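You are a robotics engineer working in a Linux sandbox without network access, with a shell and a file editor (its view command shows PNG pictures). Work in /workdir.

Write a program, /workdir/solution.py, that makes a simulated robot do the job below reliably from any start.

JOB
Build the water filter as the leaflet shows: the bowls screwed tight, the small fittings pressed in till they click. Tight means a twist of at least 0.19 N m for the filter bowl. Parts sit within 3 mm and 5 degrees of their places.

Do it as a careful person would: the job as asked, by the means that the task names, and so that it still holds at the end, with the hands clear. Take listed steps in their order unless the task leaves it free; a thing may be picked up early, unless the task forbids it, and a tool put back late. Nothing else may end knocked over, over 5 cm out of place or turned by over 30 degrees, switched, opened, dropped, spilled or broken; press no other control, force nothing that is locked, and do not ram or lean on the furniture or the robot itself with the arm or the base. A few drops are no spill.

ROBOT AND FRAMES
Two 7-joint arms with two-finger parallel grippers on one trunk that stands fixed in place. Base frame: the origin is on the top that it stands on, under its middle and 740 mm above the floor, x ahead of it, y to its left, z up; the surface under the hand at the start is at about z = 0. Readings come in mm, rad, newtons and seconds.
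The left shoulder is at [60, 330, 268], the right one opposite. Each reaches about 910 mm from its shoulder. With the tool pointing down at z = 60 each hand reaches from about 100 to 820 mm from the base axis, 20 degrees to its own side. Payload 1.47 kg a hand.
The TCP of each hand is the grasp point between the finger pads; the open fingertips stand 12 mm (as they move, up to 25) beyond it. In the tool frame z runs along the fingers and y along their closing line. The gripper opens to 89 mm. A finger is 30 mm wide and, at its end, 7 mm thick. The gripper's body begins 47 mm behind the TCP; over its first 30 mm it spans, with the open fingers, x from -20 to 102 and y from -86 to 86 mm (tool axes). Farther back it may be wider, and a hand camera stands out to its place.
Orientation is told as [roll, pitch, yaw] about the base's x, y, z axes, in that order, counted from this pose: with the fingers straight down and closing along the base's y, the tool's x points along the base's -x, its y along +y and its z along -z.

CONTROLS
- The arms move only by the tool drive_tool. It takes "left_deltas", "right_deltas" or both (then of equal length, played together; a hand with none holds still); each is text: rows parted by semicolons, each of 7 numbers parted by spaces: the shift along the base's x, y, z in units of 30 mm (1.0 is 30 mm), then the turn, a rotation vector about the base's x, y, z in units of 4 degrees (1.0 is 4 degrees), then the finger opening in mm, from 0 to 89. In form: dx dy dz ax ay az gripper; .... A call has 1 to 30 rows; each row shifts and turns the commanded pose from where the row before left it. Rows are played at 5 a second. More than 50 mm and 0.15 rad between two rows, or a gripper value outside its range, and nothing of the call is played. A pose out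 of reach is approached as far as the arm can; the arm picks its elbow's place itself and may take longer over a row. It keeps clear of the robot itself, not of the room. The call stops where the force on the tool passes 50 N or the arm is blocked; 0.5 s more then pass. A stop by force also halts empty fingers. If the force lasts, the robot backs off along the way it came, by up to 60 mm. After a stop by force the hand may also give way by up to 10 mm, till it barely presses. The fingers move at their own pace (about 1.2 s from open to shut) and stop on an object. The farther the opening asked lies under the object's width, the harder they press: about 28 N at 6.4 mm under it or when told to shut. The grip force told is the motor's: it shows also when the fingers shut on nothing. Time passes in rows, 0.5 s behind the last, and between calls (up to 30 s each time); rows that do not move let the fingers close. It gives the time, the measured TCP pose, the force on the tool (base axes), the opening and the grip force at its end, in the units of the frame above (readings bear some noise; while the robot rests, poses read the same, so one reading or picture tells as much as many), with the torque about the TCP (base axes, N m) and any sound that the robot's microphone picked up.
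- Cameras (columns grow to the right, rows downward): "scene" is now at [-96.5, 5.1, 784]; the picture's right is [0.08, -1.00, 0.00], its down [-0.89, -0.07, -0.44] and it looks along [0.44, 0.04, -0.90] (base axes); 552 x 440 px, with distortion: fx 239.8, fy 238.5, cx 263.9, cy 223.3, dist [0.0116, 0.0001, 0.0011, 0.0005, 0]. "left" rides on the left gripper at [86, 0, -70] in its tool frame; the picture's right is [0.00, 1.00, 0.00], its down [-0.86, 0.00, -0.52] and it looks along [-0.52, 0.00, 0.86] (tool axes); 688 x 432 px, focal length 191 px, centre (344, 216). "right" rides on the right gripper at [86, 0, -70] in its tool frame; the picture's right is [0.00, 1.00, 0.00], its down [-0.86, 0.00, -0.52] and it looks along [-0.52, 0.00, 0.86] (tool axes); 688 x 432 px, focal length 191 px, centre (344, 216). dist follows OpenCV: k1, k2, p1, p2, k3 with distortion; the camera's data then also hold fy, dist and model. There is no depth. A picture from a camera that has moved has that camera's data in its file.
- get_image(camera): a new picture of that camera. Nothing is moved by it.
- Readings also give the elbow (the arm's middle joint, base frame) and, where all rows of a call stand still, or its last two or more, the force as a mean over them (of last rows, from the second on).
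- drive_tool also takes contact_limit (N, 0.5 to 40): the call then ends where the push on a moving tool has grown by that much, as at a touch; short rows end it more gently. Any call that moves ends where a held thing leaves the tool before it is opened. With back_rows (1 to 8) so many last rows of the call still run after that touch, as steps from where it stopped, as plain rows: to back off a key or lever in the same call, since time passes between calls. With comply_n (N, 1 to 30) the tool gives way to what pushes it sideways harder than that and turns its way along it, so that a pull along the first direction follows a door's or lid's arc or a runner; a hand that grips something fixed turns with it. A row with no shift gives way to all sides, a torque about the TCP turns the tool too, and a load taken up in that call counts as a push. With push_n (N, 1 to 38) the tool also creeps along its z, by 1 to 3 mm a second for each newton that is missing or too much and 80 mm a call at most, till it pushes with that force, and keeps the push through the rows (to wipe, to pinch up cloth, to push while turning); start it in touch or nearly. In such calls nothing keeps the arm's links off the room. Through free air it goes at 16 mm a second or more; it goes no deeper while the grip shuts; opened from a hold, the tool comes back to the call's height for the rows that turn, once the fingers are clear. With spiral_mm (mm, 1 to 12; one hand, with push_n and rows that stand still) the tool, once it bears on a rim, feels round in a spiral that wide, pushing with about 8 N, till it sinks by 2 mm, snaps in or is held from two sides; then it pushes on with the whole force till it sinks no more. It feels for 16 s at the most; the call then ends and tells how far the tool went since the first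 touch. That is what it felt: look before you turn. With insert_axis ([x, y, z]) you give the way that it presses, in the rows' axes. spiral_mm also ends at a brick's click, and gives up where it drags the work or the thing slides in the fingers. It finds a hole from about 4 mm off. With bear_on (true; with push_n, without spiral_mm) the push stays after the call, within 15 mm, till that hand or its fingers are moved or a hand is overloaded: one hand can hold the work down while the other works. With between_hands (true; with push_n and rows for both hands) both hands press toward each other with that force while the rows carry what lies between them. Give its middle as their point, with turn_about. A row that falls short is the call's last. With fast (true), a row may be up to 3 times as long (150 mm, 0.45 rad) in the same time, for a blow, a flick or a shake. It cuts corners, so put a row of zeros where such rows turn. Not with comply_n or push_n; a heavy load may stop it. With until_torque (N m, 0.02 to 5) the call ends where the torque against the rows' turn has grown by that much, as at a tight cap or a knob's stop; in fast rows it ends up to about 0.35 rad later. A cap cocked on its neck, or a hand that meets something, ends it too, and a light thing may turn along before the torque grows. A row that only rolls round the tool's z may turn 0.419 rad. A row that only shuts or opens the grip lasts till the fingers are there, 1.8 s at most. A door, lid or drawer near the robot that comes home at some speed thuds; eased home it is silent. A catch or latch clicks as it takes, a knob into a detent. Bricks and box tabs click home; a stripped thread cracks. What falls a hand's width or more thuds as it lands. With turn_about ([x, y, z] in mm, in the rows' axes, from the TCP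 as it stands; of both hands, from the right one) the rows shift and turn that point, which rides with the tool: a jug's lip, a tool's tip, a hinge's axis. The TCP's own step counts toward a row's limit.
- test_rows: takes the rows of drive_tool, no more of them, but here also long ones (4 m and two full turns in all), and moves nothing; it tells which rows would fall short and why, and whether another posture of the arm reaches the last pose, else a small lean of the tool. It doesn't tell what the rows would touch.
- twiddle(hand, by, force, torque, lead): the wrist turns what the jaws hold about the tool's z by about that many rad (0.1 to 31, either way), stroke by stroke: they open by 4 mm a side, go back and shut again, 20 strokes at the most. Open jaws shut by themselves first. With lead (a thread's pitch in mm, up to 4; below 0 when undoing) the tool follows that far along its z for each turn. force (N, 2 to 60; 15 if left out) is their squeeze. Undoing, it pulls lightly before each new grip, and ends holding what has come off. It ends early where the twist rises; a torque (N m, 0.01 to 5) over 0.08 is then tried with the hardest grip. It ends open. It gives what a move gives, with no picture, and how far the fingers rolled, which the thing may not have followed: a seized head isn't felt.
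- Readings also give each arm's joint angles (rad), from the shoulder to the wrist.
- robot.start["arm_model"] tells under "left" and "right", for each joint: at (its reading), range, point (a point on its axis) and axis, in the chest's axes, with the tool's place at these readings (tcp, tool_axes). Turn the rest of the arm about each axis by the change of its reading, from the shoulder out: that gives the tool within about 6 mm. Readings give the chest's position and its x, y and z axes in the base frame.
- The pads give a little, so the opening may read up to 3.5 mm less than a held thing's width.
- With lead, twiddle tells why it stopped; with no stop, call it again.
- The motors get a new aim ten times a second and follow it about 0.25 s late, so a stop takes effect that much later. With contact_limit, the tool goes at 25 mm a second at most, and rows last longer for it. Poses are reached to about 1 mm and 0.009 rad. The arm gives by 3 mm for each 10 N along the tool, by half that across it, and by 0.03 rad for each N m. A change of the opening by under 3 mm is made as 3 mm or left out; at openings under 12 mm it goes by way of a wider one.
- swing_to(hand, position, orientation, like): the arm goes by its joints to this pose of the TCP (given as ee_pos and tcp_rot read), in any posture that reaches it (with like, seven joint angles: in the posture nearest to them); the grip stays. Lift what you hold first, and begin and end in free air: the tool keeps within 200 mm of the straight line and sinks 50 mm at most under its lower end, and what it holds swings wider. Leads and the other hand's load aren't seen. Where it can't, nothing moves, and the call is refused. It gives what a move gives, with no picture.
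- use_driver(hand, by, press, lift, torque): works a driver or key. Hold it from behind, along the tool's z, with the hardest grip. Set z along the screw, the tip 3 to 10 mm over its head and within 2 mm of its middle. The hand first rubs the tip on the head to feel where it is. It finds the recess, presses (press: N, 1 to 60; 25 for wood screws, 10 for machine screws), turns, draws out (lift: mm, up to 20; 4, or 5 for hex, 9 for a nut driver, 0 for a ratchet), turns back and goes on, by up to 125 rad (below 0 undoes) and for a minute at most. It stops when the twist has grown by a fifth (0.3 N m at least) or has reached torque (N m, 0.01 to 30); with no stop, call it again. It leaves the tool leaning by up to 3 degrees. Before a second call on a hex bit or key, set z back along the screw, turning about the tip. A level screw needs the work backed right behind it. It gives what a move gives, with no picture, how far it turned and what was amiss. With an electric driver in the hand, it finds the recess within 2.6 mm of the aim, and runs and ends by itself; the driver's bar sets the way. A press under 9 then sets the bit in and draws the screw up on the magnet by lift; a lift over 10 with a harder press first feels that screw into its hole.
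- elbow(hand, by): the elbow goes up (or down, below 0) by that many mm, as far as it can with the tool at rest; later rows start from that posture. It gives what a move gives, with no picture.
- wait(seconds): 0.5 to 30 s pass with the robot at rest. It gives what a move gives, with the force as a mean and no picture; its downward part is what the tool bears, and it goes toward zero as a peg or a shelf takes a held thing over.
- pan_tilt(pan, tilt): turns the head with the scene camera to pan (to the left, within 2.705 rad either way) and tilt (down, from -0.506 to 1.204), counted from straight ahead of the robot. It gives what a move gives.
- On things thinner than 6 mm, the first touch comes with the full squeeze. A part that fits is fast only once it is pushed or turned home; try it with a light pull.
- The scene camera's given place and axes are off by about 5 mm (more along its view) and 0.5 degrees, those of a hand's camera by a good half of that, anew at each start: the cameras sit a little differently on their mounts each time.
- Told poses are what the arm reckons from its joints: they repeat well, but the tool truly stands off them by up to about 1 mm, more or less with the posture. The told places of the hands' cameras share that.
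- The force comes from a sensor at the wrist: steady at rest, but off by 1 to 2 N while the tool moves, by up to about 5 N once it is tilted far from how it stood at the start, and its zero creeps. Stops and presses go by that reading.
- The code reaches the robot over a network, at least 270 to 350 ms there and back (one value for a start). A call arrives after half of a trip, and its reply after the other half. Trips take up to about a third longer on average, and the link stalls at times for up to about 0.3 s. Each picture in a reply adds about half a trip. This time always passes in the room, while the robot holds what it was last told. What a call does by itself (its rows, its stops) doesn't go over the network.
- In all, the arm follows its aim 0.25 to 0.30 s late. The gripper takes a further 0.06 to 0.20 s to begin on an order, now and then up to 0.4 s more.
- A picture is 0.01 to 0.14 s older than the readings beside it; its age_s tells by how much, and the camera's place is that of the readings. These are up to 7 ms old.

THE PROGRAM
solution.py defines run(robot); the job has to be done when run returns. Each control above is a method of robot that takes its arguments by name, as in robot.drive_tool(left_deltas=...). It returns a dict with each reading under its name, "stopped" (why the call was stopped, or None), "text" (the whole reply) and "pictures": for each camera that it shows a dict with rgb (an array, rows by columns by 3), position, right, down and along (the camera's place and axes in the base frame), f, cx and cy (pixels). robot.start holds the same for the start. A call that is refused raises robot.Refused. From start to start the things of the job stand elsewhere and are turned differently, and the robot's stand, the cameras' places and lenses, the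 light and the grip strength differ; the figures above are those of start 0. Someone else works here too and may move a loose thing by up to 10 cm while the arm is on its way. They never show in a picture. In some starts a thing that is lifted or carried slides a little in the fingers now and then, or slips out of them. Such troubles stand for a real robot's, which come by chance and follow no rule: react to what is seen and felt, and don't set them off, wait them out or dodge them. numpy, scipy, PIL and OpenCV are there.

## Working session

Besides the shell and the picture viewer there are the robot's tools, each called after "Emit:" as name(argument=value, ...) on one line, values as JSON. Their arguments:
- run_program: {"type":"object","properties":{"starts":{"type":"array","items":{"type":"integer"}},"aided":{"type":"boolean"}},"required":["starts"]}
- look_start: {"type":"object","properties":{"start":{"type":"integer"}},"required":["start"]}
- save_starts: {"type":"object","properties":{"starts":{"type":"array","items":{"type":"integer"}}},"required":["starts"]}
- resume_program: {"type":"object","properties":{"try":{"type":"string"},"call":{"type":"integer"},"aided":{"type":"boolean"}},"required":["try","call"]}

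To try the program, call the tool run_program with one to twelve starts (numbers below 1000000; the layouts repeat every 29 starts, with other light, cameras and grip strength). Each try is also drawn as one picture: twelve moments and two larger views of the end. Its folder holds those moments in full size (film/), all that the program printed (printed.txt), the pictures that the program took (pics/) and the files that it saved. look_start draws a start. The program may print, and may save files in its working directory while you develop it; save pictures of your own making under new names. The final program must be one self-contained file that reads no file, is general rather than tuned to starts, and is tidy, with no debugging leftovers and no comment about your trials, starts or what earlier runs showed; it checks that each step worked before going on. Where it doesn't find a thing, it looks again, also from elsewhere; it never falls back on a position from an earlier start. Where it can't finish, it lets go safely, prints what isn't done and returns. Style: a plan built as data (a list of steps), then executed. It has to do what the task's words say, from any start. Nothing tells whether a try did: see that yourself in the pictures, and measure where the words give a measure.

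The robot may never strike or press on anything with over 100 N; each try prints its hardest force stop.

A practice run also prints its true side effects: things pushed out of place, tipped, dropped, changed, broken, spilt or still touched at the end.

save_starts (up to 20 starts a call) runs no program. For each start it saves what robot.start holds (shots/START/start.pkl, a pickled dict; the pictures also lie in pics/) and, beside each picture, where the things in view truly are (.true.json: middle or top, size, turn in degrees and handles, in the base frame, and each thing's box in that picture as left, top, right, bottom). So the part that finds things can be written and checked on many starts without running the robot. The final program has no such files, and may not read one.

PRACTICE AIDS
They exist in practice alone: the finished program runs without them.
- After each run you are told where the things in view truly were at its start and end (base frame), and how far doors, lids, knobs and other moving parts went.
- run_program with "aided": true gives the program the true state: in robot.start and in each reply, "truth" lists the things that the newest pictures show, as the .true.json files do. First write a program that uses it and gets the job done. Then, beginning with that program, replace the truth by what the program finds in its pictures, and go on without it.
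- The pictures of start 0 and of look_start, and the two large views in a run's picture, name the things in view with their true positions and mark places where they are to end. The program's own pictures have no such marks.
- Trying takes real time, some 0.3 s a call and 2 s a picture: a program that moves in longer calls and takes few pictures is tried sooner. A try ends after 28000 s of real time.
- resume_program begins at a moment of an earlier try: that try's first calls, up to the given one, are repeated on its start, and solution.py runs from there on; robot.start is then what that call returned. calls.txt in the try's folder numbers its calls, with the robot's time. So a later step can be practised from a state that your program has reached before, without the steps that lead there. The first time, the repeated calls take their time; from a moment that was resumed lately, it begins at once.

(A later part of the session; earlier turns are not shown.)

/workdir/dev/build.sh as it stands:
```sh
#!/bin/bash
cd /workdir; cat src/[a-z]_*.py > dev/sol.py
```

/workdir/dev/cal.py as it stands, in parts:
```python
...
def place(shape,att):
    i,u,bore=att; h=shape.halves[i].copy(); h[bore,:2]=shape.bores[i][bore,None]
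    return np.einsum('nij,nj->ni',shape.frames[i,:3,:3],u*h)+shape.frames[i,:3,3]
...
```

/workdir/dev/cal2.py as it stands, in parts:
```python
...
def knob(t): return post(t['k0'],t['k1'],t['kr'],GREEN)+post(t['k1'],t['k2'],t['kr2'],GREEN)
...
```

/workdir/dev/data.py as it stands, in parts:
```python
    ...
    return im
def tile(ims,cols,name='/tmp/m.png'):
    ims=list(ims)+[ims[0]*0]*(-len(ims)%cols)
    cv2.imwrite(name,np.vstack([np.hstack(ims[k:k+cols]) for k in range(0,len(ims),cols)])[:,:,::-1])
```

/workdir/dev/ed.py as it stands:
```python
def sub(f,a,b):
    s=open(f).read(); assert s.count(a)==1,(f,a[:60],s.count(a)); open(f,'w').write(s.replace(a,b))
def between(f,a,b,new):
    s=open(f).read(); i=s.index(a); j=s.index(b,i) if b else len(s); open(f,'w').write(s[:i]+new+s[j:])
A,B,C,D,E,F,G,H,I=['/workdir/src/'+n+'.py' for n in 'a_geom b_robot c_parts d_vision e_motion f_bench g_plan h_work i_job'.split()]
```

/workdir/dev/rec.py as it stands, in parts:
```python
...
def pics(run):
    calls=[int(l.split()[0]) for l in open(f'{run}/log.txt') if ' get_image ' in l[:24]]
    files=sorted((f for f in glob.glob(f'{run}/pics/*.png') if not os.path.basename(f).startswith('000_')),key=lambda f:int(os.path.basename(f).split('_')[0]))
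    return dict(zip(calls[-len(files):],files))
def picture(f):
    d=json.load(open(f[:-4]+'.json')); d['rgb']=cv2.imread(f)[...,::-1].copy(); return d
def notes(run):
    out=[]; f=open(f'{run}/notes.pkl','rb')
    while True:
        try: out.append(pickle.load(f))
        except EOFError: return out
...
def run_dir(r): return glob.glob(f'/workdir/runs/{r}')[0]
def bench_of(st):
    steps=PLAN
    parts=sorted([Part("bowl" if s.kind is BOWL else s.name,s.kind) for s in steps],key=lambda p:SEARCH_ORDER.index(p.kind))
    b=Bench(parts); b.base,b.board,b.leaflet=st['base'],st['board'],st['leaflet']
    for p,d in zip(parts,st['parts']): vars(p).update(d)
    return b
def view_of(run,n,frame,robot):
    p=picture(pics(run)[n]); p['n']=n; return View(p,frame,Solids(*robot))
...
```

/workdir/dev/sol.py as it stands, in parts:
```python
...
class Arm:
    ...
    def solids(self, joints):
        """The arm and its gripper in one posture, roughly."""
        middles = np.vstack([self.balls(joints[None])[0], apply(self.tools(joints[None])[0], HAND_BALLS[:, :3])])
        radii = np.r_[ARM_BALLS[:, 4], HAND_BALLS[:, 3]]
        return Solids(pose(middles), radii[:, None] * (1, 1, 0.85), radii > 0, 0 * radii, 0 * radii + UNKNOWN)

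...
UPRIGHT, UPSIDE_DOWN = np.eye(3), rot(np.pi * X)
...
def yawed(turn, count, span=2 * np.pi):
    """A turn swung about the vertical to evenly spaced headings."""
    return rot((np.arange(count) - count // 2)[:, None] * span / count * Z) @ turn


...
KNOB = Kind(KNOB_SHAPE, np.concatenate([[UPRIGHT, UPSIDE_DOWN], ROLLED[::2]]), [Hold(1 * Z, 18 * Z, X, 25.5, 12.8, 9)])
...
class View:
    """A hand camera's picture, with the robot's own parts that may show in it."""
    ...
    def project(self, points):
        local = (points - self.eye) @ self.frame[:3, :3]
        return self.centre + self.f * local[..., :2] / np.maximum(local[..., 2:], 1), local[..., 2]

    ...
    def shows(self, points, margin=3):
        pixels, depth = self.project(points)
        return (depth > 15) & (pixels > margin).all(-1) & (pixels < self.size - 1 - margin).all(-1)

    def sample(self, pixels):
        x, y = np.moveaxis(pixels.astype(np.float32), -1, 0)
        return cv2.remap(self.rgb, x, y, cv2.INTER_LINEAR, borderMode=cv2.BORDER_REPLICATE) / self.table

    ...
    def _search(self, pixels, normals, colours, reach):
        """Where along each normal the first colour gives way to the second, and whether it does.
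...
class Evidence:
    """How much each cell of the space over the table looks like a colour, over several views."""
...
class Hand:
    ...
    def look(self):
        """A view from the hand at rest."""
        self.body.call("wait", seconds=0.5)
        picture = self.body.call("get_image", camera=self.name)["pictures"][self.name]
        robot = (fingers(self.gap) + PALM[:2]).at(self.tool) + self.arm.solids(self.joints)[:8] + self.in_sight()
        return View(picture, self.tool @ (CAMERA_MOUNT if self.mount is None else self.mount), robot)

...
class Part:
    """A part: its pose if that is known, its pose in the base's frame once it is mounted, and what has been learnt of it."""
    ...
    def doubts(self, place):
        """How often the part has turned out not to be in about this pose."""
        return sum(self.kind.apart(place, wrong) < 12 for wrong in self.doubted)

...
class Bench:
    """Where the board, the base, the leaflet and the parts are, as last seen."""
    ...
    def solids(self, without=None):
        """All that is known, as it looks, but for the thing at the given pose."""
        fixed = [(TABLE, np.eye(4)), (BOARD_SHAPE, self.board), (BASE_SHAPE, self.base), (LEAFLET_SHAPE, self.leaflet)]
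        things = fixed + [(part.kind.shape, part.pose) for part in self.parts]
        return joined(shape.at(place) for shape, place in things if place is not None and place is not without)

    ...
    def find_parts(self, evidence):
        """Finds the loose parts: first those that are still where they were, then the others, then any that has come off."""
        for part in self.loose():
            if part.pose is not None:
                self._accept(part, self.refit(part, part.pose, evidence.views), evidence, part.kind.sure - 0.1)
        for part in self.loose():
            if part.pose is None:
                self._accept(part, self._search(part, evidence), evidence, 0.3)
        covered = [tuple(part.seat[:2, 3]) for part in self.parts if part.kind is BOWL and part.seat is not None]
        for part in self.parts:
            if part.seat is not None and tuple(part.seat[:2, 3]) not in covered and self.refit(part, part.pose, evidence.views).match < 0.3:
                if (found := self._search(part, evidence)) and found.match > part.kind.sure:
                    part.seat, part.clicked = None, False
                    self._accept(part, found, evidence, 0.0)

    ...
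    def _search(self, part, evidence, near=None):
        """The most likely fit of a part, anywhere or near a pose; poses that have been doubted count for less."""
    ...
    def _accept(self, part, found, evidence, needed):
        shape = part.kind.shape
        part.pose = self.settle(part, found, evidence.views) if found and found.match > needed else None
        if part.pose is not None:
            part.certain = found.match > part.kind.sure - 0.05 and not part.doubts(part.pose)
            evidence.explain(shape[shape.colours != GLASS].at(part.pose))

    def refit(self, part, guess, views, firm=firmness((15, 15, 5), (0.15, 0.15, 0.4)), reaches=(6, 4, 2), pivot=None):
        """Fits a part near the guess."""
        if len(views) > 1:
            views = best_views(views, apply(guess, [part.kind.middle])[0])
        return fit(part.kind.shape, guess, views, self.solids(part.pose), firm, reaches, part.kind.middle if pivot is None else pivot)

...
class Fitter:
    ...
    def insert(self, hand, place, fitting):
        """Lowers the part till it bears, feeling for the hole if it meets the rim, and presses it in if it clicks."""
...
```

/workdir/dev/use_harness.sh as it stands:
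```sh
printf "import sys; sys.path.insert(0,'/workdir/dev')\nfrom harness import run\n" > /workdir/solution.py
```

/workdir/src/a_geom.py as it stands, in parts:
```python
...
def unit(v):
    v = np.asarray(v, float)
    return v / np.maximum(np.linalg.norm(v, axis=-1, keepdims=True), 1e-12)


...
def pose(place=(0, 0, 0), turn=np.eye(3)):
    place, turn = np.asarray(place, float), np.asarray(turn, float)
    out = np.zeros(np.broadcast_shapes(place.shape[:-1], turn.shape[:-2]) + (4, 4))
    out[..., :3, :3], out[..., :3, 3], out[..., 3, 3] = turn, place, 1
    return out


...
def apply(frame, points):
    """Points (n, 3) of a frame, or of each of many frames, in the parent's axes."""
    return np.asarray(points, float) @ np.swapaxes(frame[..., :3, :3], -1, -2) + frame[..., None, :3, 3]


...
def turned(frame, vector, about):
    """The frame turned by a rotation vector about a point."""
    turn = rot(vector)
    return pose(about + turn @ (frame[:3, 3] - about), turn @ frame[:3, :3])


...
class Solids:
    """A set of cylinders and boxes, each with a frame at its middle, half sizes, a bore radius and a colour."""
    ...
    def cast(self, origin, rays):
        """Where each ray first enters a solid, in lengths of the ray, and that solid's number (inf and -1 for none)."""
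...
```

Emit:
run_program(starts=[60,62,65,69,70,71,72,73])

```text
start 60: the program ran to its end; ended at 1187 s after 562 calls; force stops 0; side effects: none; picture: runs/022_start60/film.png
truly, at the start (base frame, mm): white cartridge middle [243.0, -175.0, 44.0], turned -37.0 degrees; black cartridge middle [191.0, 240.0, 44.0], turned -34.0 degrees; orange cartridge middle [139.0, -230.0, 18.0], turned -93.0 degrees; filter bowl middle [399.0, 215.0, 36.0], turned 1.0 degrees; filter bowl middle [382.0, 105.0, 36.0], turned 25.0 degrees; filter bowl middle [286.0, -260.0, 36.0], turned -28.0 degrees; filter spout middle [403.0, -77.0, 76.0], turned 0.0 degrees; inlet elbow middle [435.0, 281.0, 16.0], turned 21.0 degrees; flush stopper middle [217.0, 470.0, 10.0], turned -97.0 degrees; flow knob middle [414.0, 13.0, 19.0], turned -99.0 degrees; water filter leaflet middle [581.0, 105.0, 133.0], turned -90.0 degrees; filter base middle [246.0, 35.0, 39.0], turned -90.0 degrees; beige work board middle [308.0, 35.0, 12.0], turned -90.0 degrees
truly, at the end (base frame, mm): white cartridge middle [245.0, 122.0, 88.0], turned -39.0 degrees; black cartridge middle [246.0, 37.0, 88.0], turned -30.0 degrees; orange cartridge middle [246.0, -48.0, 88.0], turned -26.0 degrees; filter bowl middle [245.0, 122.0, 89.0], turned 27.0 degrees; filter bowl middle [245.0, 37.0, 89.0], turned 9.0 degrees; filter bowl middle [246.0, -48.0, 89.0], turned -33.0 degrees; filter spout middle [245.0, -106.0, 109.0], turned -91.0 degrees; inlet elbow middle [257.0, 176.0, 62.0], turned -89.0 degrees; flush stopper middle [223.0, 176.0, 58.0], turned 27.0 degrees; flow knob middle [222.0, -106.0, 57.0], turned -85.0 degrees
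The filter is built.

start 62: the program ran to its end; ended at 1208 s after 581 calls; force stops 0; side effects: none; picture: runs/022_start62/film.png
truly, at the start (base frame, mm): white cartridge middle [127.0, -158.0, 17.0], turned -97.0 degrees; black cartridge middle [187.0, 308.0, 44.0], turned 179.0 degrees; orange cartridge middle [226.0, -277.0, 44.0], turned -170.0 degrees; filter bowl middle [354.0, 255.0, 36.0], turned 12.0 degrees; filter bowl middle [346.0, 98.0, 36.0], turned -83.0 degrees; filter bowl middle [344.0, -276.0, 36.0], turned -90.0 degrees; filter spout middle [403.0, -77.0, 76.0], turned 0.0 degrees; inlet elbow middle [451.0, 319.0, 13.0], turned -30.0 degrees; flush stopper middle [340.0, 359.0, 18.0], turned 60.0 degrees; flow knob middle [428.0, 33.0, 19.0], turned 82.0 degrees; water filter leaflet middle [586.0, 17.0, 133.0], turned -86.0 degrees; filter base middle [246.0, 35.0, 39.0], turned -90.0 degrees; beige work board middle [308.0, 35.0, 12.0], turned -90.0 degrees
truly, at the end (base frame, mm): white cartridge middle [247.0, 122.0, 88.0], turned -127.0 degrees; black cartridge middle [247.0, 37.0, 88.0], turned -179.0 degrees; orange cartridge middle [247.0, -48.0, 88.0], turned -170.0 degrees; filter bowl middle [247.0, 122.0, 89.0], turned 27.0 degrees; filter bowl middle [247.0, 37.0, 89.0], turned 5.0 degrees; filter bowl middle [247.0, -48.0, 89.0], turned -45.0 degrees; filter spout middle [246.0, -106.0, 109.0], turned -91.0 degrees; inlet elbow middle [259.0, 176.0, 62.0], turned -90.0 degrees; flush stopper middle [225.0, 176.0, 58.0], turned 26.0 degrees; flow knob middle [223.0, -106.0, 57.0], turned 90.0 degrees
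The filter is built.

start 65: the program ran to its end; ended at 1216 s after 621 calls; force stops 0; side effects: none; picture: runs/022_start65/film.png
truly, at the start (base frame, mm): white cartridge middle [127.0, 22.0, 17.0], turned -98.0 degrees; black cartridge middle [318.0, 358.0, 44.0], turned -158.0 degrees; orange cartridge middle [270.0, -309.0, 17.0], turned 3.0 degrees; filter bowl middle [358.0, 275.0, 57.0], turned -90.0 degrees; filter bowl middle [358.0, -105.0, 57.0], turned -90.0 degrees; filter bowl middle [378.0, -242.0, 37.0], turned -90.0 degrees; filter spout middle [403.0, -27.0, 76.0], turned 0.0 degrees; inlet elbow middle [433.0, 330.0, 16.0], turned 74.0 degrees; flush stopper middle [310.0, 402.0, 18.0], turned -119.0 degrees; flow knob middle [327.0, 154.0, 19.0], turned -36.0 degrees; water filter leaflet middle [585.0, 128.0, 133.0], turned -93.0 degrees; beige work board middle [308.0, 85.0, 12.0], turned -90.0 degrees; filter base middle [246.0, 85.0, 39.0], turned -90.0 degrees
truly, at the end (base frame, mm): white cartridge middle [246.0, 170.0, 88.0], turned -93.0 degrees; black cartridge middle [245.0, 86.0, 88.0], turned -155.0 degrees; orange cartridge middle [246.0, 2.0, 88.0], turned -50.0 degrees; filter bowl middle [246.0, 86.0, 89.0], turned -78.0 degrees; filter bowl middle [246.0, 171.0, 89.0], turned -76.0 degrees; filter bowl middle [246.0, 1.0, 89.0], turned -20.0 degrees; filter spout middle [244.0, -56.0, 109.0], turned -91.0 degrees; inlet elbow middle [258.0, 225.0, 62.0], turned -90.0 degrees; flush stopper middle [224.0, 225.0, 58.0], turned -1.0 degrees; flow knob middle [222.0, -57.0, 57.0], turned -94.0 degrees
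The filter is built.

start 69: the program ran to its end; ended at 1111 s after 519 calls; force stops 0; side effects: none; picture: runs/022_start69/film.png
truly, at the start (base frame, mm): white cartridge middle [211.0, -179.0, 44.0], turned -169.0 degrees; black cartridge middle [265.0, 280.0, 44.0], turned 50.0 degrees; orange cartridge middle [312.0, -264.0, 44.0], turned 163.0 degrees; filter bowl middle [341.0, 187.0, 36.0], turned 93.0 degrees; filter bowl middle [344.0, -25.0, 36.0], turned -87.0 degrees; filter bowl middle [428.0, -257.0, 36.0], turned 0.0 degrees; filter spout middle [403.0, -77.0, 76.0], turned 0.0 degrees; inlet elbow middle [410.0, 275.0, 16.0], turned -34.0 degrees; flush stopper middle [418.0, 387.0, 10.0], turned 116.0 degrees; flow knob middle [414.0, 169.0, 19.0], turned 93.0 degrees; water filter leaflet middle [588.0, 111.0, 133.0], turned -90.0 degrees; beige work board middle [308.0, 35.0, 12.0], turned -90.0 degrees; filter base middle [246.0, 35.0, 39.0], turned -90.0 degrees
truly, at the end (base frame, mm): white cartridge middle [247.0, 122.0, 88.0], turned -161.0 degrees; black cartridge middle [246.0, 38.0, 88.0], turned 51.0 degrees; orange cartridge middle [248.0, -47.0, 88.0], turned 162.0 degrees; filter bowl middle [247.0, 123.0, 89.0], turned 79.0 degrees; filter bowl middle [247.0, 38.0, 89.0], turned 22.0 degrees; filter bowl middle [247.0, -47.0, 89.0], turned -33.0 degrees; filter spout middle [246.0, -105.0, 109.0], turned -91.0 degrees; inlet elbow middle [259.0, 177.0, 62.0], turned -90.0 degrees; flush stopper middle [225.0, 177.0, 58.0], turned -76.0 degrees; flow knob middle [223.0, -105.0, 57.0], turned 91.0 degrees
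The filter is built.

start 70: the program ran to its end; ended at 1237 s after 598 calls; force stops 0; side effects: none; picture: runs/022_start70/film.png
truly, at the start (base frame, mm): white cartridge middle [133.0, -241.0, 44.0], turned 111.0 degrees; black cartridge middle [290.0, 241.0, 44.0], turned 87.0 degrees; orange cartridge middle [383.0, -313.0, 44.0], turned 117.0 degrees; filter bowl middle [353.0, 132.0, 36.0], turned 66.0 degrees; filter bowl middle [308.0, -205.0, 57.0], turned -90.0 degrees; filter bowl middle [296.0, -328.0, 36.0], turned -90.0 degrees; filter spout middle [353.0, -127.0, 76.0], turned 0.0 degrees; inlet elbow middle [136.0, 189.0, 16.0], turned -155.0 degrees; flush stopper middle [287.0, 286.0, 18.0], turned -24.0 degrees; flow knob middle [343.0, 39.0, 19.0], turned -102.0 degrees; water filter leaflet middle [547.0, -28.0, 133.0], turned -91.0 degrees; beige work board middle [258.0, -15.0, 12.0], turned -90.0 degrees; filter base middle [196.0, -15.0, 39.0], turned -90.0 degrees
truly, at the end (base frame, mm): white cartridge middle [196.0, 73.0, 88.0], turned 66.0 degrees; black cartridge middle [196.0, -12.0, 88.0], turned 83.0 degrees; orange cartridge middle [196.0, -96.0, 88.0], turned 117.0 degrees; filter bowl middle [196.0, 74.0, 89.0], turned 46.0 degrees; filter bowl middle [196.0, -11.0, 89.0], turned -90.0 degrees; filter bowl middle [196.0, -96.0, 89.0], turned 130.0 degrees; filter spout middle [194.0, -154.0, 109.0], turned -91.0 degrees; inlet elbow middle [208.0, 128.0, 62.0], turned -91.0 degrees; flush stopper middle [174.0, 128.0, 58.0], turned 61.0 degrees; flow knob middle [172.0, -154.0, 57.0], turned -88.0 degrees
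The filter is built.

start 71: the program ran to its end; ended at 1510 s after 715 calls; force stops 0; side effects: none; picture: runs/022_start71/film.png
truly, at the start (base frame, mm): white cartridge middle [130.0, 109.0, 17.0], turned 172.0 degrees; black cartridge middle [185.0, 349.0, 44.0], turned 0.0 degrees; orange cartridge middle [240.0, -228.0, 44.0], turned -146.0 degrees; filter bowl middle [362.0, 246.0, 36.0], turned 44.0 degrees; filter bowl middle [390.0, 103.0, 36.0], turned -76.0 degrees; filter bowl middle [407.0, -220.0, 36.0], turned 0.0 degrees; filter spout middle [403.0, -27.0, 76.0], turned 0.0 degrees; inlet elbow middle [452.0, 329.0, 11.0], turned 0.0 degrees; flush stopper middle [307.0, 382.0, 18.0], turned 95.0 degrees; flow knob middle [273.0, 294.0, 19.0], turned 166.0 degrees; water filter leaflet middle [556.0, 69.0, 133.0], turned -91.0 degrees; beige work board middle [308.0, 85.0, 12.0], turned -90.0 degrees; filter base middle [246.0, 85.0, 39.0], turned -90.0 degrees
truly, at the end (base frame, mm): white cartridge middle [247.0, 174.0, 88.0], turned 161.0 degrees; black cartridge middle [247.0, 89.0, 88.0], turned 7.0 degrees; orange cartridge middle [247.0, 4.0, 88.0], turned -146.0 degrees; filter bowl middle [246.0, 174.0, 89.0], turned -165.0 degrees; filter bowl middle [246.0, 89.0, 89.0], turned 13.0 degrees; filter bowl middle [246.0, 4.0, 89.0], turned -31.0 degrees; filter spout middle [245.0, -54.0, 109.0], turned -89.0 degrees; inlet elbow middle [258.0, 228.0, 62.0], turned -90.0 degrees; flush stopper middle [224.0, 228.0, 58.0], turned 19.0 degrees; flow knob middle [222.0, -54.0, 57.0], turned 180.0 degrees
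Trying again: the white cartridge is not where it was.
Trying again: the inlet elbow is not well in the fingers.
The filter is built.

start 72: the program ran to its end; ended at 1793 s after 838 calls; force stops 0; side effects: none; picture: runs/022_start72/film.png
truly, at the start (base frame, mm): white cartridge middle [210.0, -195.0, 44.0], turned -126.0 degrees; black cartridge middle [226.0, 294.0, 44.0], turned 105.0 degrees; orange cartridge middle [225.0, -343.0, 17.0], turned -165.0 degrees; filter bowl middle [396.0, 188.0, 36.0], turned -125.0 degrees; filter bowl middle [358.0, -155.0, 57.0], turned -90.0 degrees; filter bowl middle [291.0, -349.0, 28.0], turned -141.0 degrees; filter spout middle [403.0, -77.0, 76.0], turned 0.0 degrees; inlet elbow middle [415.0, 282.0, 16.0], turned -19.0 degrees; flush stopper middle [428.0, 385.0, 9.0], turned 39.0 degrees; flow knob middle [406.0, 29.0, 19.0], turned 26.0 degrees; beige work board middle [308.0, 35.0, 12.0], turned -90.0 degrees; water filter leaflet middle [588.0, -15.0, 133.0], turned -87.0 degrees; filter base middle [246.0, 35.0, 39.0], turned -90.0 degrees
truly, at the end (base frame, mm): white cartridge middle [247.0, 122.0, 88.0], turned -126.0 degrees; black cartridge middle [247.0, 37.0, 88.0], turned 105.0 degrees; orange cartridge middle [247.0, -47.0, 88.0], turned -108.0 degrees; filter bowl middle [247.0, 37.0, 89.0], turned 1.0 degrees; filter bowl middle [247.0, 122.0, 89.0], turned -79.0 degrees; filter bowl middle [247.0, -48.0, 89.0], turned 98.0 degrees; filter spout middle [246.0, -105.0, 109.0], turned -91.0 degrees; inlet elbow middle [259.0, 176.0, 62.0], turned -90.0 degrees; flush stopper middle [225.0, 176.0, 58.0], turned 171.0 degrees; flow knob middle [223.0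, -106.0, 57.0], turned 94.0 degrees
Trying again: the flow knob does not go in.
The filter is built.

start 73: the program ran to its end; ended at 1208 s after 556 calls; force stops 0; side effects: none; picture: runs/022_start73/film.png
truly, at the start (base frame, mm): white cartridge middle [228.0, -180.0, 44.0], turned -90.0 degrees; black cartridge middle [193.0, 283.0, 44.0], turned -95.0 degrees; orange cartridge middle [290.0, -290.0, 44.0], turned -101.0 degrees; filter bowl middle [391.0, 239.0, 36.0], turned 48.0 degrees; filter bowl middle [358.0, -155.0, 57.0], turned -90.0 degrees; filter bowl middle [371.0, -280.0, 36.0], turned -90.0 degrees; filter spout middle [403.0, -77.0, 76.0], turned 0.0 degrees; inlet elbow middle [193.0, 234.0, 16.0], turned 25.0 degrees; flush stopper middle [418.0, 314.0, 17.0], turned -73.0 degrees; flow knob middle [348.0, 124.0, 19.0], turned -29.0 degrees; water filter leaflet middle [580.0, 8.0, 133.0], turned -96.0 degrees; filter base middle [246.0, 35.0, 39.0], turned -90.0 degrees; beige work board middle [308.0, 35.0, 12.0], turned -90.0 degrees
truly, at the end (base frame, mm): white cartridge middle [245.0, 123.0, 88.0], turned -75.0 degrees; black cartridge middle [246.0, 38.0, 88.0], turned -104.0 degrees; orange cartridge middle [246.0, -47.0, 88.0], turned -101.0 degrees; filter bowl middle [245.0, 122.0, 89.0], turned 51.0 degrees; filter bowl middle [245.0, 37.0, 89.0], turned -74.0 degrees; filter bowl middle [246.0, -48.0, 89.0], turned -31.0 degrees; filter spout middle [245.0, -105.0, 109.0], turned -91.0 degrees; inlet elbow middle [257.0, 176.0, 62.0], turned -90.0 degrees; flush stopper middle [223.0, 176.0, 58.0], turned 41.0 degrees; flow knob middle [222.0, -106.0, 57.0], turned -23.0 degrees
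The filter is built.
```

View /workdir/runs/022_start72/film.png

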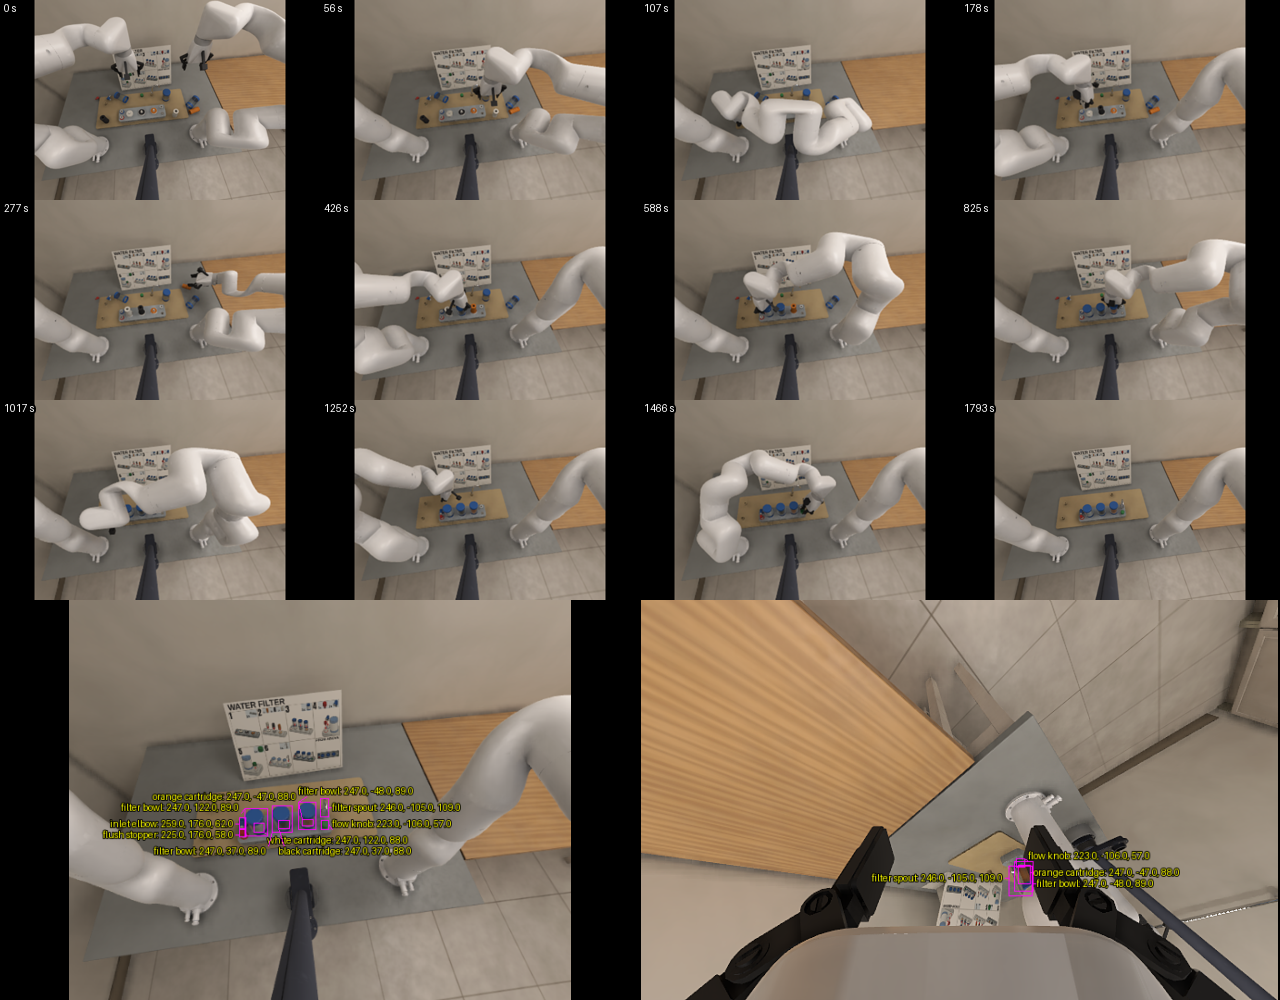

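```bash
cd /workdir; cp solution.py /tmp/solution_022.py; cp solution.py dev/solution_022.py; ls runs/022_start72 | head; sed -n 1,5p runs/022_start72/calls.txt | cut -c1-250; grep -n "spiral" runs/022_start72/calls.txt | cut -c1-100; for d in runs/022_*; do echo $d $(grep -c spiral $d/calls.txt); done
```

```text
calls.txt
film
film.png
pics
printed.txt
solution.py
1 1.9 s swing_to
2 3.9 s swing_to
3 5.8 s swing_to
4 7.7 s swing_to
5 9.6 s swing_to
runs/022_start60 0
runs/022_start62 0
runs/022_start65 0
runs/022_start69 0
runs/022_start70 0
runs/022_start71 0
runs/022_start72 0
runs/022_start73 0
```

```bash
cd /workdir; cat > dev/t_pics.py <<'EOF'
import sys,glob,os,cv2,numpy as np
# t_pics.py run t0 t1 cols [crop]
run=f'/workdir/runs/{sys.argv[1]}'; t0,t1,cols=float(sys.argv[2]),float(sys.argv[3]),int(sys.argv[4])
calls=[l.split() for l in open(run+'/calls.txt') if 'get_image' in l]
files=sorted((f for f in glob.glob(run+'/pics/*.png') if not os.path.basename(f).startswith('000_')),key=lambda f:int(os.path.basename(f).split('_')[0]))
ims=[]
for c,f in zip(calls,files):
    if t0<=float(c[1])<=t1:
        im=cv2.imread(f); im=cv2.resize(im[60:340,204:484],(280,280)) if len(sys.argv)>5 else cv2.resize(im,None,fx=.55,fy=.55,interpolation=cv2.INTER_AREA)
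        cv2.putText(im,f'{c[0]} t{c[1]} {f[-9:-4]}',(3,14),0,.5,(0,255,255),1); ims.append(im)
ims+=[0*ims[0]]*(-len(ims)%cols)
cv2.imwrite('/tmp/m.png',np.vstack([np.hstack(ims[i:i+cols]) for i in range(0,len(ims),cols)])); print(len(ims),len(calls),len(files))
EOF
python3 dev/t_pics.py 022_start72 1230 1660 7 c
```

```text
35 121 121
```

View /tmp/m.png

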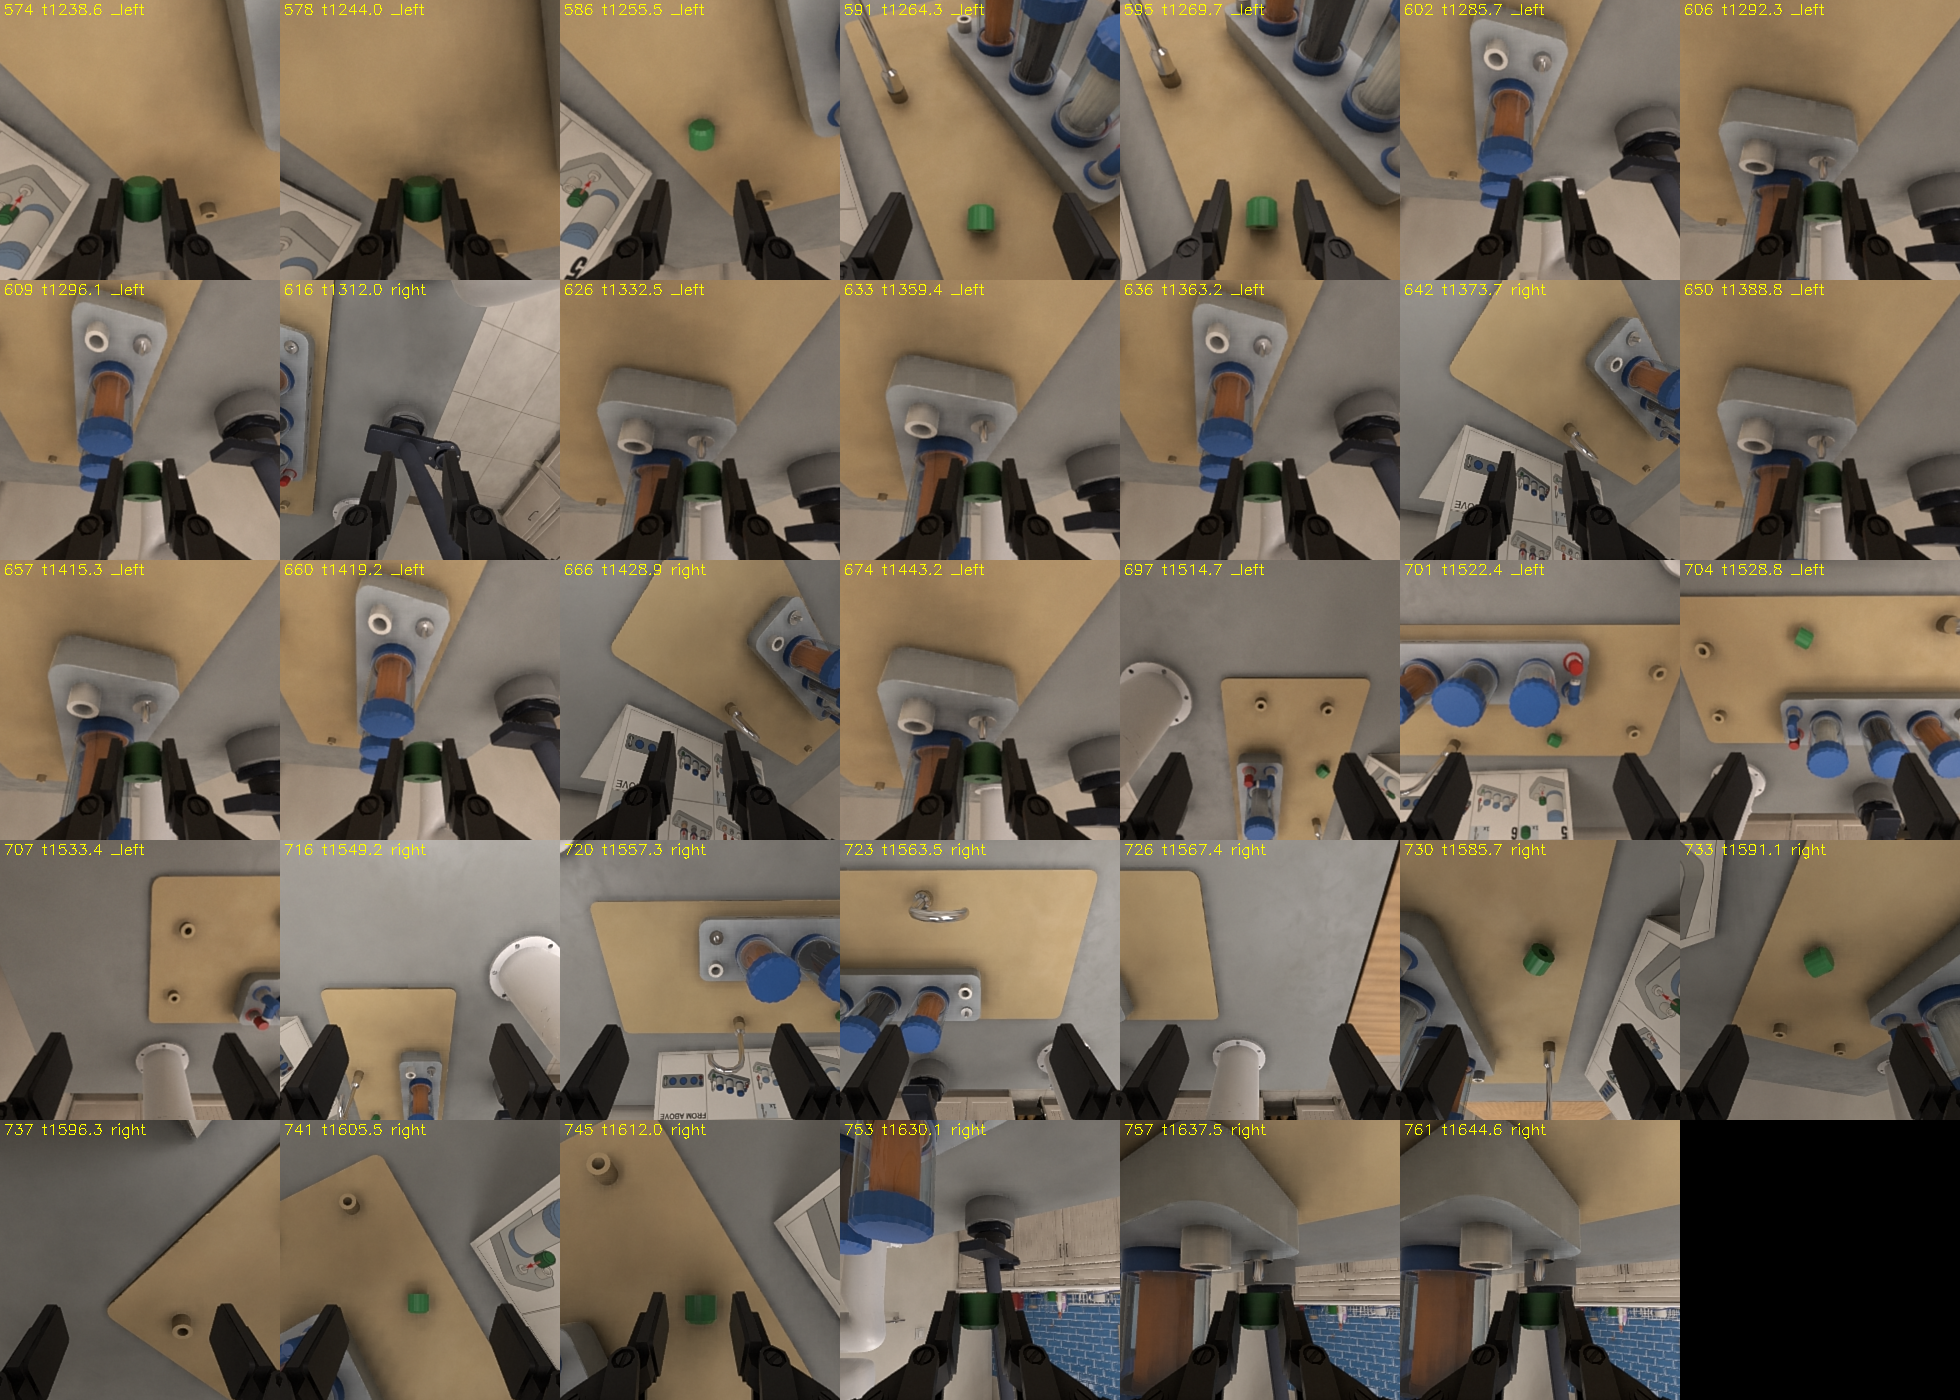

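```bash
cd /workdir; cat > dev/t_knob.py <<'EOF'
import sys; sys.path.insert(0,'/workdir/dev')
from rec import *
np.set_printoptions(precision=2,suppress=True,linewidth=200)
def faces(P,views,scene):
    out=[]
    for end,o in ((0,-1),(18.3,1)):
        pts=apply(P,np.vstack([np.zeros(3),8*yawed(UPRIGHT,8)@X])+end*Z); row=[]
        for v in views:
            facing=o*P[:3,2]@unit(v.eye-pts[0])
            if facing>0.25 and v.shows(pts).all() and ((scene+v.robot).cast(v.eye,pts-v.eye)[0]>1).all():
                b=v.sample(v.project(pts)[0][None])[0].sum(1)+0.1
                row.append('%.2f(%.1f,%d)'%(np.log(np.median(b[1:])/b[0]),facing,np.linalg.norm(v.eye-pts[0])))
        out.append(' '.join(row))
    return out
for r in sorted(os.listdir('/workdir/runs')):
    if r[:3] not in('017','018','020','021'): continue
    run=run_dir(r); n=0
    for k in notes(run):
        if k['what']!='survey' or n: continue
        b=bench_of(k['state']); p=next(p for p in b.parts if p.kind is KNOB)
        if p.pose is None or p.seat is not None: continue
        n+=1; views=[view_of(run,*v) for v in k['views']]
        t=[t for ts in k['truth'] for t in ts if 'knob' in t['name']]
        print(r,'up %.1f'%p.pose[2,2],'true',t and t[-1]['tilt'],faces(p.pose,views,b.solids(p.pose)))
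# lying knob
run=run_dir('022_start72'); calls=[int(l.split()[0]) for l in open(run+'/calls.txt') if 'get_image' in l]
files=sorted((f for f in glob.glob(run+'/pics/*.png') if not os.path.basename(f).startswith('000_')),key=lambda f:int(os.path.basename(f).split('_')[0]))
F=dict(zip(calls,files))
def mk(n):
    p=picture(F[n]); return View(p,pose(p['position'],np.column_stack([p['right'],p['down'],p['along']])),Solids())
for ns in ((697,701,704,707,720),(730,733,741,745),(586,591,595)):
    views=[mk(n) for n in ns]; part=Part('k',KNOB); b=Bench([part]); b.base=pose((246,35,8)); b.board=pose((308,35,0))
    ev=Evidence(views); f=b._search(part,ev); print(ns,f.match,f.pose[:3,3],f.pose[:3,2],faces(f.pose,views,Solids()))
EOF
OMP_NUM_THREADS=1 python3 dev/t_knob.py 2>&1 | cut -c1-220
```

```text
017_start30 up 1.0 true 0 ['', '-0.01(0.5,587) 0.00(0.8,388) -0.01(0.9,342) -0.04(0.6,506) 0.01(0.5,548) 0.03(0.8,369) -0.00(0.9,319) -0.00(0.6,467)']
017_start32 up 1.0 true 0 ['', '-0.12(0.6,523) -0.01(0.8,359) 0.02(0.9,313) -0.10(0.6,445) -0.05(0.5,611) -0.02(0.7,395) 0.02(0.8,354) -0.01(0.6,527)']
017_start34 up 1.0 true 0 ['', '-0.10(0.6,500) 0.00(0.8,359) 0.01(1.0,300) -0.13(0.7,421) 0.11(0.5,637) 0.01(0.7,418) 0.03(0.8,366) -0.00(0.5,547)']
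017_start37 up 1.0 true 0 ['', '-0.14(0.5,580) -0.01(0.7,424) 0.00(0.9,317) -0.16(0.6,469) 0.05(0.7,422) -0.02(0.9,323) 0.05(0.6,488)']
017_start50 up 1.0 true 0 ['', '-0.13(0.6,509) 0.00(0.8,369) 0.01(1.0,299) -0.02(0.7,424) 0.11(0.5,634) 0.01(0.7,419) 0.02(0.8,360) 0.01(0.5,542)']
017_start51 up 1.0 true 0 ['', '-0.15(0.4,674) -0.04(0.7,416) -0.03(0.7,416) -0.14(0.5,606) 0.01(0.7,456) -0.00(0.9,330) 0.01(0.7,411)']
017_start55 up 1.0 true 0 ['', '0.00(0.6,458) 0.03(0.8,350) 0.03(1.0,308) 0.01(0.7,392) 0.07(0.4,687) 0.06(0.7,441) -0.02(0.7,410) -0.03(0.5,604)']
017_start56 up 1.0 true 0 ['', '-0.04(0.7,410) 0.01(1.0,302) -0.00(0.9,341) 0.01(0.7,446)']
018_start30 up 1.0 true 0 ['', '-0.03(0.5,587) 0.02(0.8,388) -0.03(0.9,342) -0.08(0.6,505) -0.02(0.5,548) 0.00(0.8,369) -0.02(0.9,320) -0.01(0.6,467)']
018_start55 up 1.0 true 0 ['', '-0.00(0.6,458) 0.02(0.8,350) 0.04(1.0,309) 0.01(0.7,391) 0.11(0.4,687) 0.05(0.7,441) -0.05(0.7,410) -0.02(0.5,604)']
018_start6 up 1.0 true 0 ['', '-0.05(0.5,605) -0.02(0.8,385) 0.00(0.8,356) -0.22(0.6,526) 0.08(0.6,520) -0.06(0.8,345) -0.05(0.9,317) 0.01(0.6,453)']
018_start9 up 1.0 true 0 ['', '-0.03(0.8,392) 0.02(0.9,343) -0.02(0.6,507) 0.03(0.5,548) 0.02(0.8,369) -0.01(0.9,318) 0.01(0.6,467)']
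020_start16 up 1.0 true 0 ['', '0.01(0.8,370) 0.00(1.0,305) -0.03(0.8,351) 0.01(0.6,487) 0.00(0.7,439)']
020_start37 up 1.0 true 0 ['', '-0.08(0.5,580) 0.00(0.7,425) 0.00(0.9,318) -0.16(0.6,470) 0.07(0.7,421) -0.01(0.9,322) -0.01(0.6,487)']
020_start50 up 1.0 true 0 ['', '-0.08(0.6,509) 0.01(0.8,368) 0.00(1.0,298) -0.05(0.7,424) 0.09(0.5,634) 0.03(0.7,419) -0.00(0.8,360) 0.04(0.5,542)']
020_start51 up 1.0 true 0 ['', '-0.04(0.4,674) -0.01(0.7,417) -0.05(0.7,416) -0.08(0.5,607) 0.01(0.7,456) 0.00(0.9,330) 0.01(0.7,410)']
020_start6 up 1.0 true 0 ['', '0.01(0.5,605) -0.03(0.8,385) -0.00(0.8,356) -0.28(0.6,526) 0.12(0.6,520) 0.02(0.8,345) -0.01(0.9,316) 0.01(0.6,453)']
021_start30 up 1.0 true 0 ['', '-0.04(0.5,588) -0.00(0.8,388) -0.03(0.9,342) -0.08(0.6,505) 0.01(0.5,548) 0.01(0.8,369) 0.01(0.9,320) -0.00(0.6,467)']
021_start37 up 1.0 true 0 ['', '-0.08(0.5,579) -0.01(0.7,424) 0.00(0.9,318) -0.25(0.6,470) 0.08(0.7,422) -0.00(0.9,323) -0.02(0.6,488)']
021_start39 up 1.0 true 0 ['', '-0.01(0.8,376) 0.01(0.8,374) -0.02(0.9,318) -0.01(0.9,319) -0.05(0.4,792) 0.04(0.6,525) 0.01(0.6,486)']
021_start45 up 1.0 true 0 ['', '-0.00(0.8,369) -0.00(1.0,305) -0.00(0.8,352) -0.01(0.6,488) -0.01(0.7,436)']
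021_start47 up 1.0 true 0 ['', '-0.05(0.7,416) 0.01(0.8,347) -0.01(0.9,316) -0.06(0.8,365) -0.24(0.4,731) 0.03(0.6,469) 0.00(0.7,444)']
021_start50 up 1.0 true 0 ['', '-0.09(0.6,509) -0.01(0.8,369) 0.01(1.0,298) -0.06(0.7,424) 0.11(0.5,634) 0.03(0.7,419) 0.01(0.8,360) 0.01(0.5,542)']
021_start55 up 1.0 true 0 ['', '0.02(0.6,457) 0.01(0.8,350) 0.03(1.0,309) -0.01(0.8,392) 0.06(0.4,687) 0.06(0.7,441) -0.04(0.7,410) -0.04(0.5,603)']
021_start57 up 1.0 true 0 ['', '-0.01(0.6,450) 0.02(0.8,383) -0.00(1.0,292) -0.02(0.8,362) -0.03(0.4,717) 0.03(0.6,482) 0.01(0.7,414)']
(697, 701, 704, 707, 720) 0.7155172413793104 [387.33 162.65  24.88] [-0.34 -0.92 -0.19] ['-0.23(0.7,452) 0.62(0.7,369)', '-0.04(0.6,468)']
(730, 733, 741, 745) 0.7423312883435583 [389.52 166.41  11.93] [-0.45 -0.87  0.18] ['0.12(0.4,189)', '-0.16(0.4,192)']
(586, 591, 595) 0.9461077844311377 [389.02 164.01  23.22] [-0.49 -0.87 -0.1 ] ['', '0.01(0.5,181)']
```

```bash
cd /workdir/dev; cat > /tmp/e2.py <<'EOF'
import sys; sys.path.insert(0,'/workdir/dev')
from ed import *
sub(F,'''        if part.pose is not None:
            part.certain = found.match''','''        if part.pose is not None:
            if part.kind is KNOB:
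                ends = part.pose, part.pose @ turned(np.eye(4), np.pi * Y, KNOB.middle)
                part.pose = max(ends, key=lambda place: self._bore_below(part, place, evidence.views) - 2 * part.doubts(place))
            part.certain = found.match''')
sub(F,'''    def refit(self''','''    def _bore_below(self, knob, place, views):
        """How much the views speak for a dark bore in the knob's foot, and for none in its top, in this pose."""
        total, scene, ring = 0.0, self.solids(knob.pose), yawed(UPRIGHT, 8) @ X
        for view, outward in product(views, (-1, 1)):
            face = apply(place, np.vstack([2.5 * ring, 8 * ring]) + (1 + outward) * KNOB.middle)
            facing = outward * place[:3, 2] @ unit(view.eye - face.mean(0))
            if facing > 0.4 and view.shows(face).all() and (scene + view.robot).cast(view.eye, face - view.eye)[0].min() > 1:
                inner, outer = view.sample(view.project(face)[0].reshape(2, -1, 2)).sum(2) + 0.1
                total -= outward * facing * (np.log(np.median(outer) / inner.min()) - 0.2)
        return total

    def refit(self''')
EOF
python3 /tmp/e2.py; cd /workdir; bash dev/build.sh; python3 - <<'EOF'
s=open('/workdir/dev/t_knob.py').read()
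s=s.replace("faces(p.pose,views,b.solids(p.pose))","'%.2f'%b._bore_below(p,p.pose,views)").replace("print(r,'up %.1f'%p.pose[2,2],'true',t and t[-1]['tilt'],","print(").replace("'%.2f'%b._bore_below(p,p.pose,views))","'%.2f'%b._bore_below(p,p.pose,views),end=' ')")
s=s.replace("f=b._search(part,ev); print(ns,f.match,f.pose[:3,3],f.pose[:3,2],faces(f.pose,views,Solids()))","f=b._search(part,ev); b._accept(part,f,ev,0.3); print('\\n',ns,f.match,apply(part.pose,[KNOB.middle]),part.pose[:3,2],[round(b._bore_below(part,part.pose,[v]),2) for v in views])")
open('/workdir/dev/t_knob.py','w').write(s)
EOF
OMP_NUM_THREADS=1 python3 dev/t_knob.py 2>&1 | cut -c1-220
```

```text
1.06 1.19 1.07 0.90 0.92 0.99 0.93 0.61 1.14 0.91 1.01 0.94 0.72 0.92 1.01 0.95 0.94 1.10 0.92 0.79 0.73 1.09 0.96 0.96 0.92 
 (697, 701, 704, 707, 720) 0.7155172413793104 [[384.18 154.24  23.15]] [-0.34 -0.92 -0.19] [np.float64(-0.08), 0.0, 0.0, np.float64(1.13), np.float64(-0.05)]

 (730, 733, 741, 745) 0.7423312883435583 [[385.39 158.42  13.58]] [-0.45 -0.87  0.18] [0.0, 0.0, 0.0, 0.0]

 (586, 591, 595) 0.9461077844311377 [[384.65 156.31  20.63]] [-0.49 -0.87 -0.  ] [np.float64(0.11), 0.0, 0.0]
```

```bash
cd /workdir/dev; cat > /tmp/e3.py <<'EOF'
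import sys; sys.path.insert(0,'/workdir/dev')
from ed import *
between(F,'''            if part.kind is KNOB:
''','''            part.certain = found.match''','''            if part.kind is KNOB:
                self._tell_ends_apart(part, evidence.views)
''')
between(F,'    def _bore_below','    def refit(self','''    def _tell_ends_apart(self, knob, views):
        """Turns the knob's pose end for end where the views show the dark bore in its top, or none in its foot."""
        other_way, scene, ring = knob.pose @ turned(np.eye(4), np.pi * Y, KNOB.middle), self.solids(knob.pose), yawed(UPRIGHT, 8) @ X
        against = 2 * (knob.doubts(knob.pose) - knob.doubts(other_way))
        for view, outward in product(views, (-1, 1)):
            face = apply(knob.pose, np.vstack([2.5 * ring, 8 * ring]) + (1 + outward) * KNOB.middle)
            facing = outward * knob.pose[:3, 2] @ unit(view.eye - face.mean(0))
            if facing > 0.4 and view.shows(face).all() and (scene + view.robot).cast(view.eye, face - view.eye)[0].min() > 1:
                inner, outer = view.sample(view.project(face)[0].reshape(2, -1, 2)).sum(2) + 0.1
                against += outward * facing * (np.log(np.median(outer) / inner.min()) - 0.2)
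        if against > 0.12:
            knob.pose = other_way

''')
EOF
python3 /tmp/e3.py; cd /workdir; bash dev/build.sh; bash dev/use_harness.sh; cat > /tmp/t.py <<'EOF'
import sys; sys.path.insert(0,'/workdir/dev')
from rec import *
for r in ('021_start30','021_start45','018_start6'):
    run=run_dir(r); k=next(k for k in notes(run) if k['what']=='survey'); b=bench_of(k['state']); p=next(p for p in b.parts if p.kind is KNOB)
    views=[view_of(run,*v) for v in k['views']]; b._tell_ends_apart(p,views); a=p.pose[2,2]
    p.pose=p.pose@turned(np.eye(4),np.pi*Y,KNOB.middle); c=p.pose[2,2]; b._tell_ends_apart(p,views); print(a,c,p.pose[2,2])
EOF
python3 /tmp/t.py
```

```text
0.9999996376262813 -0.9999996376262813 0.9999996376262813
0.999999758624521 -0.999999758624521 0.999999758624521
0.9999999273216023 -0.9999999273216023 0.9999999273216023
```

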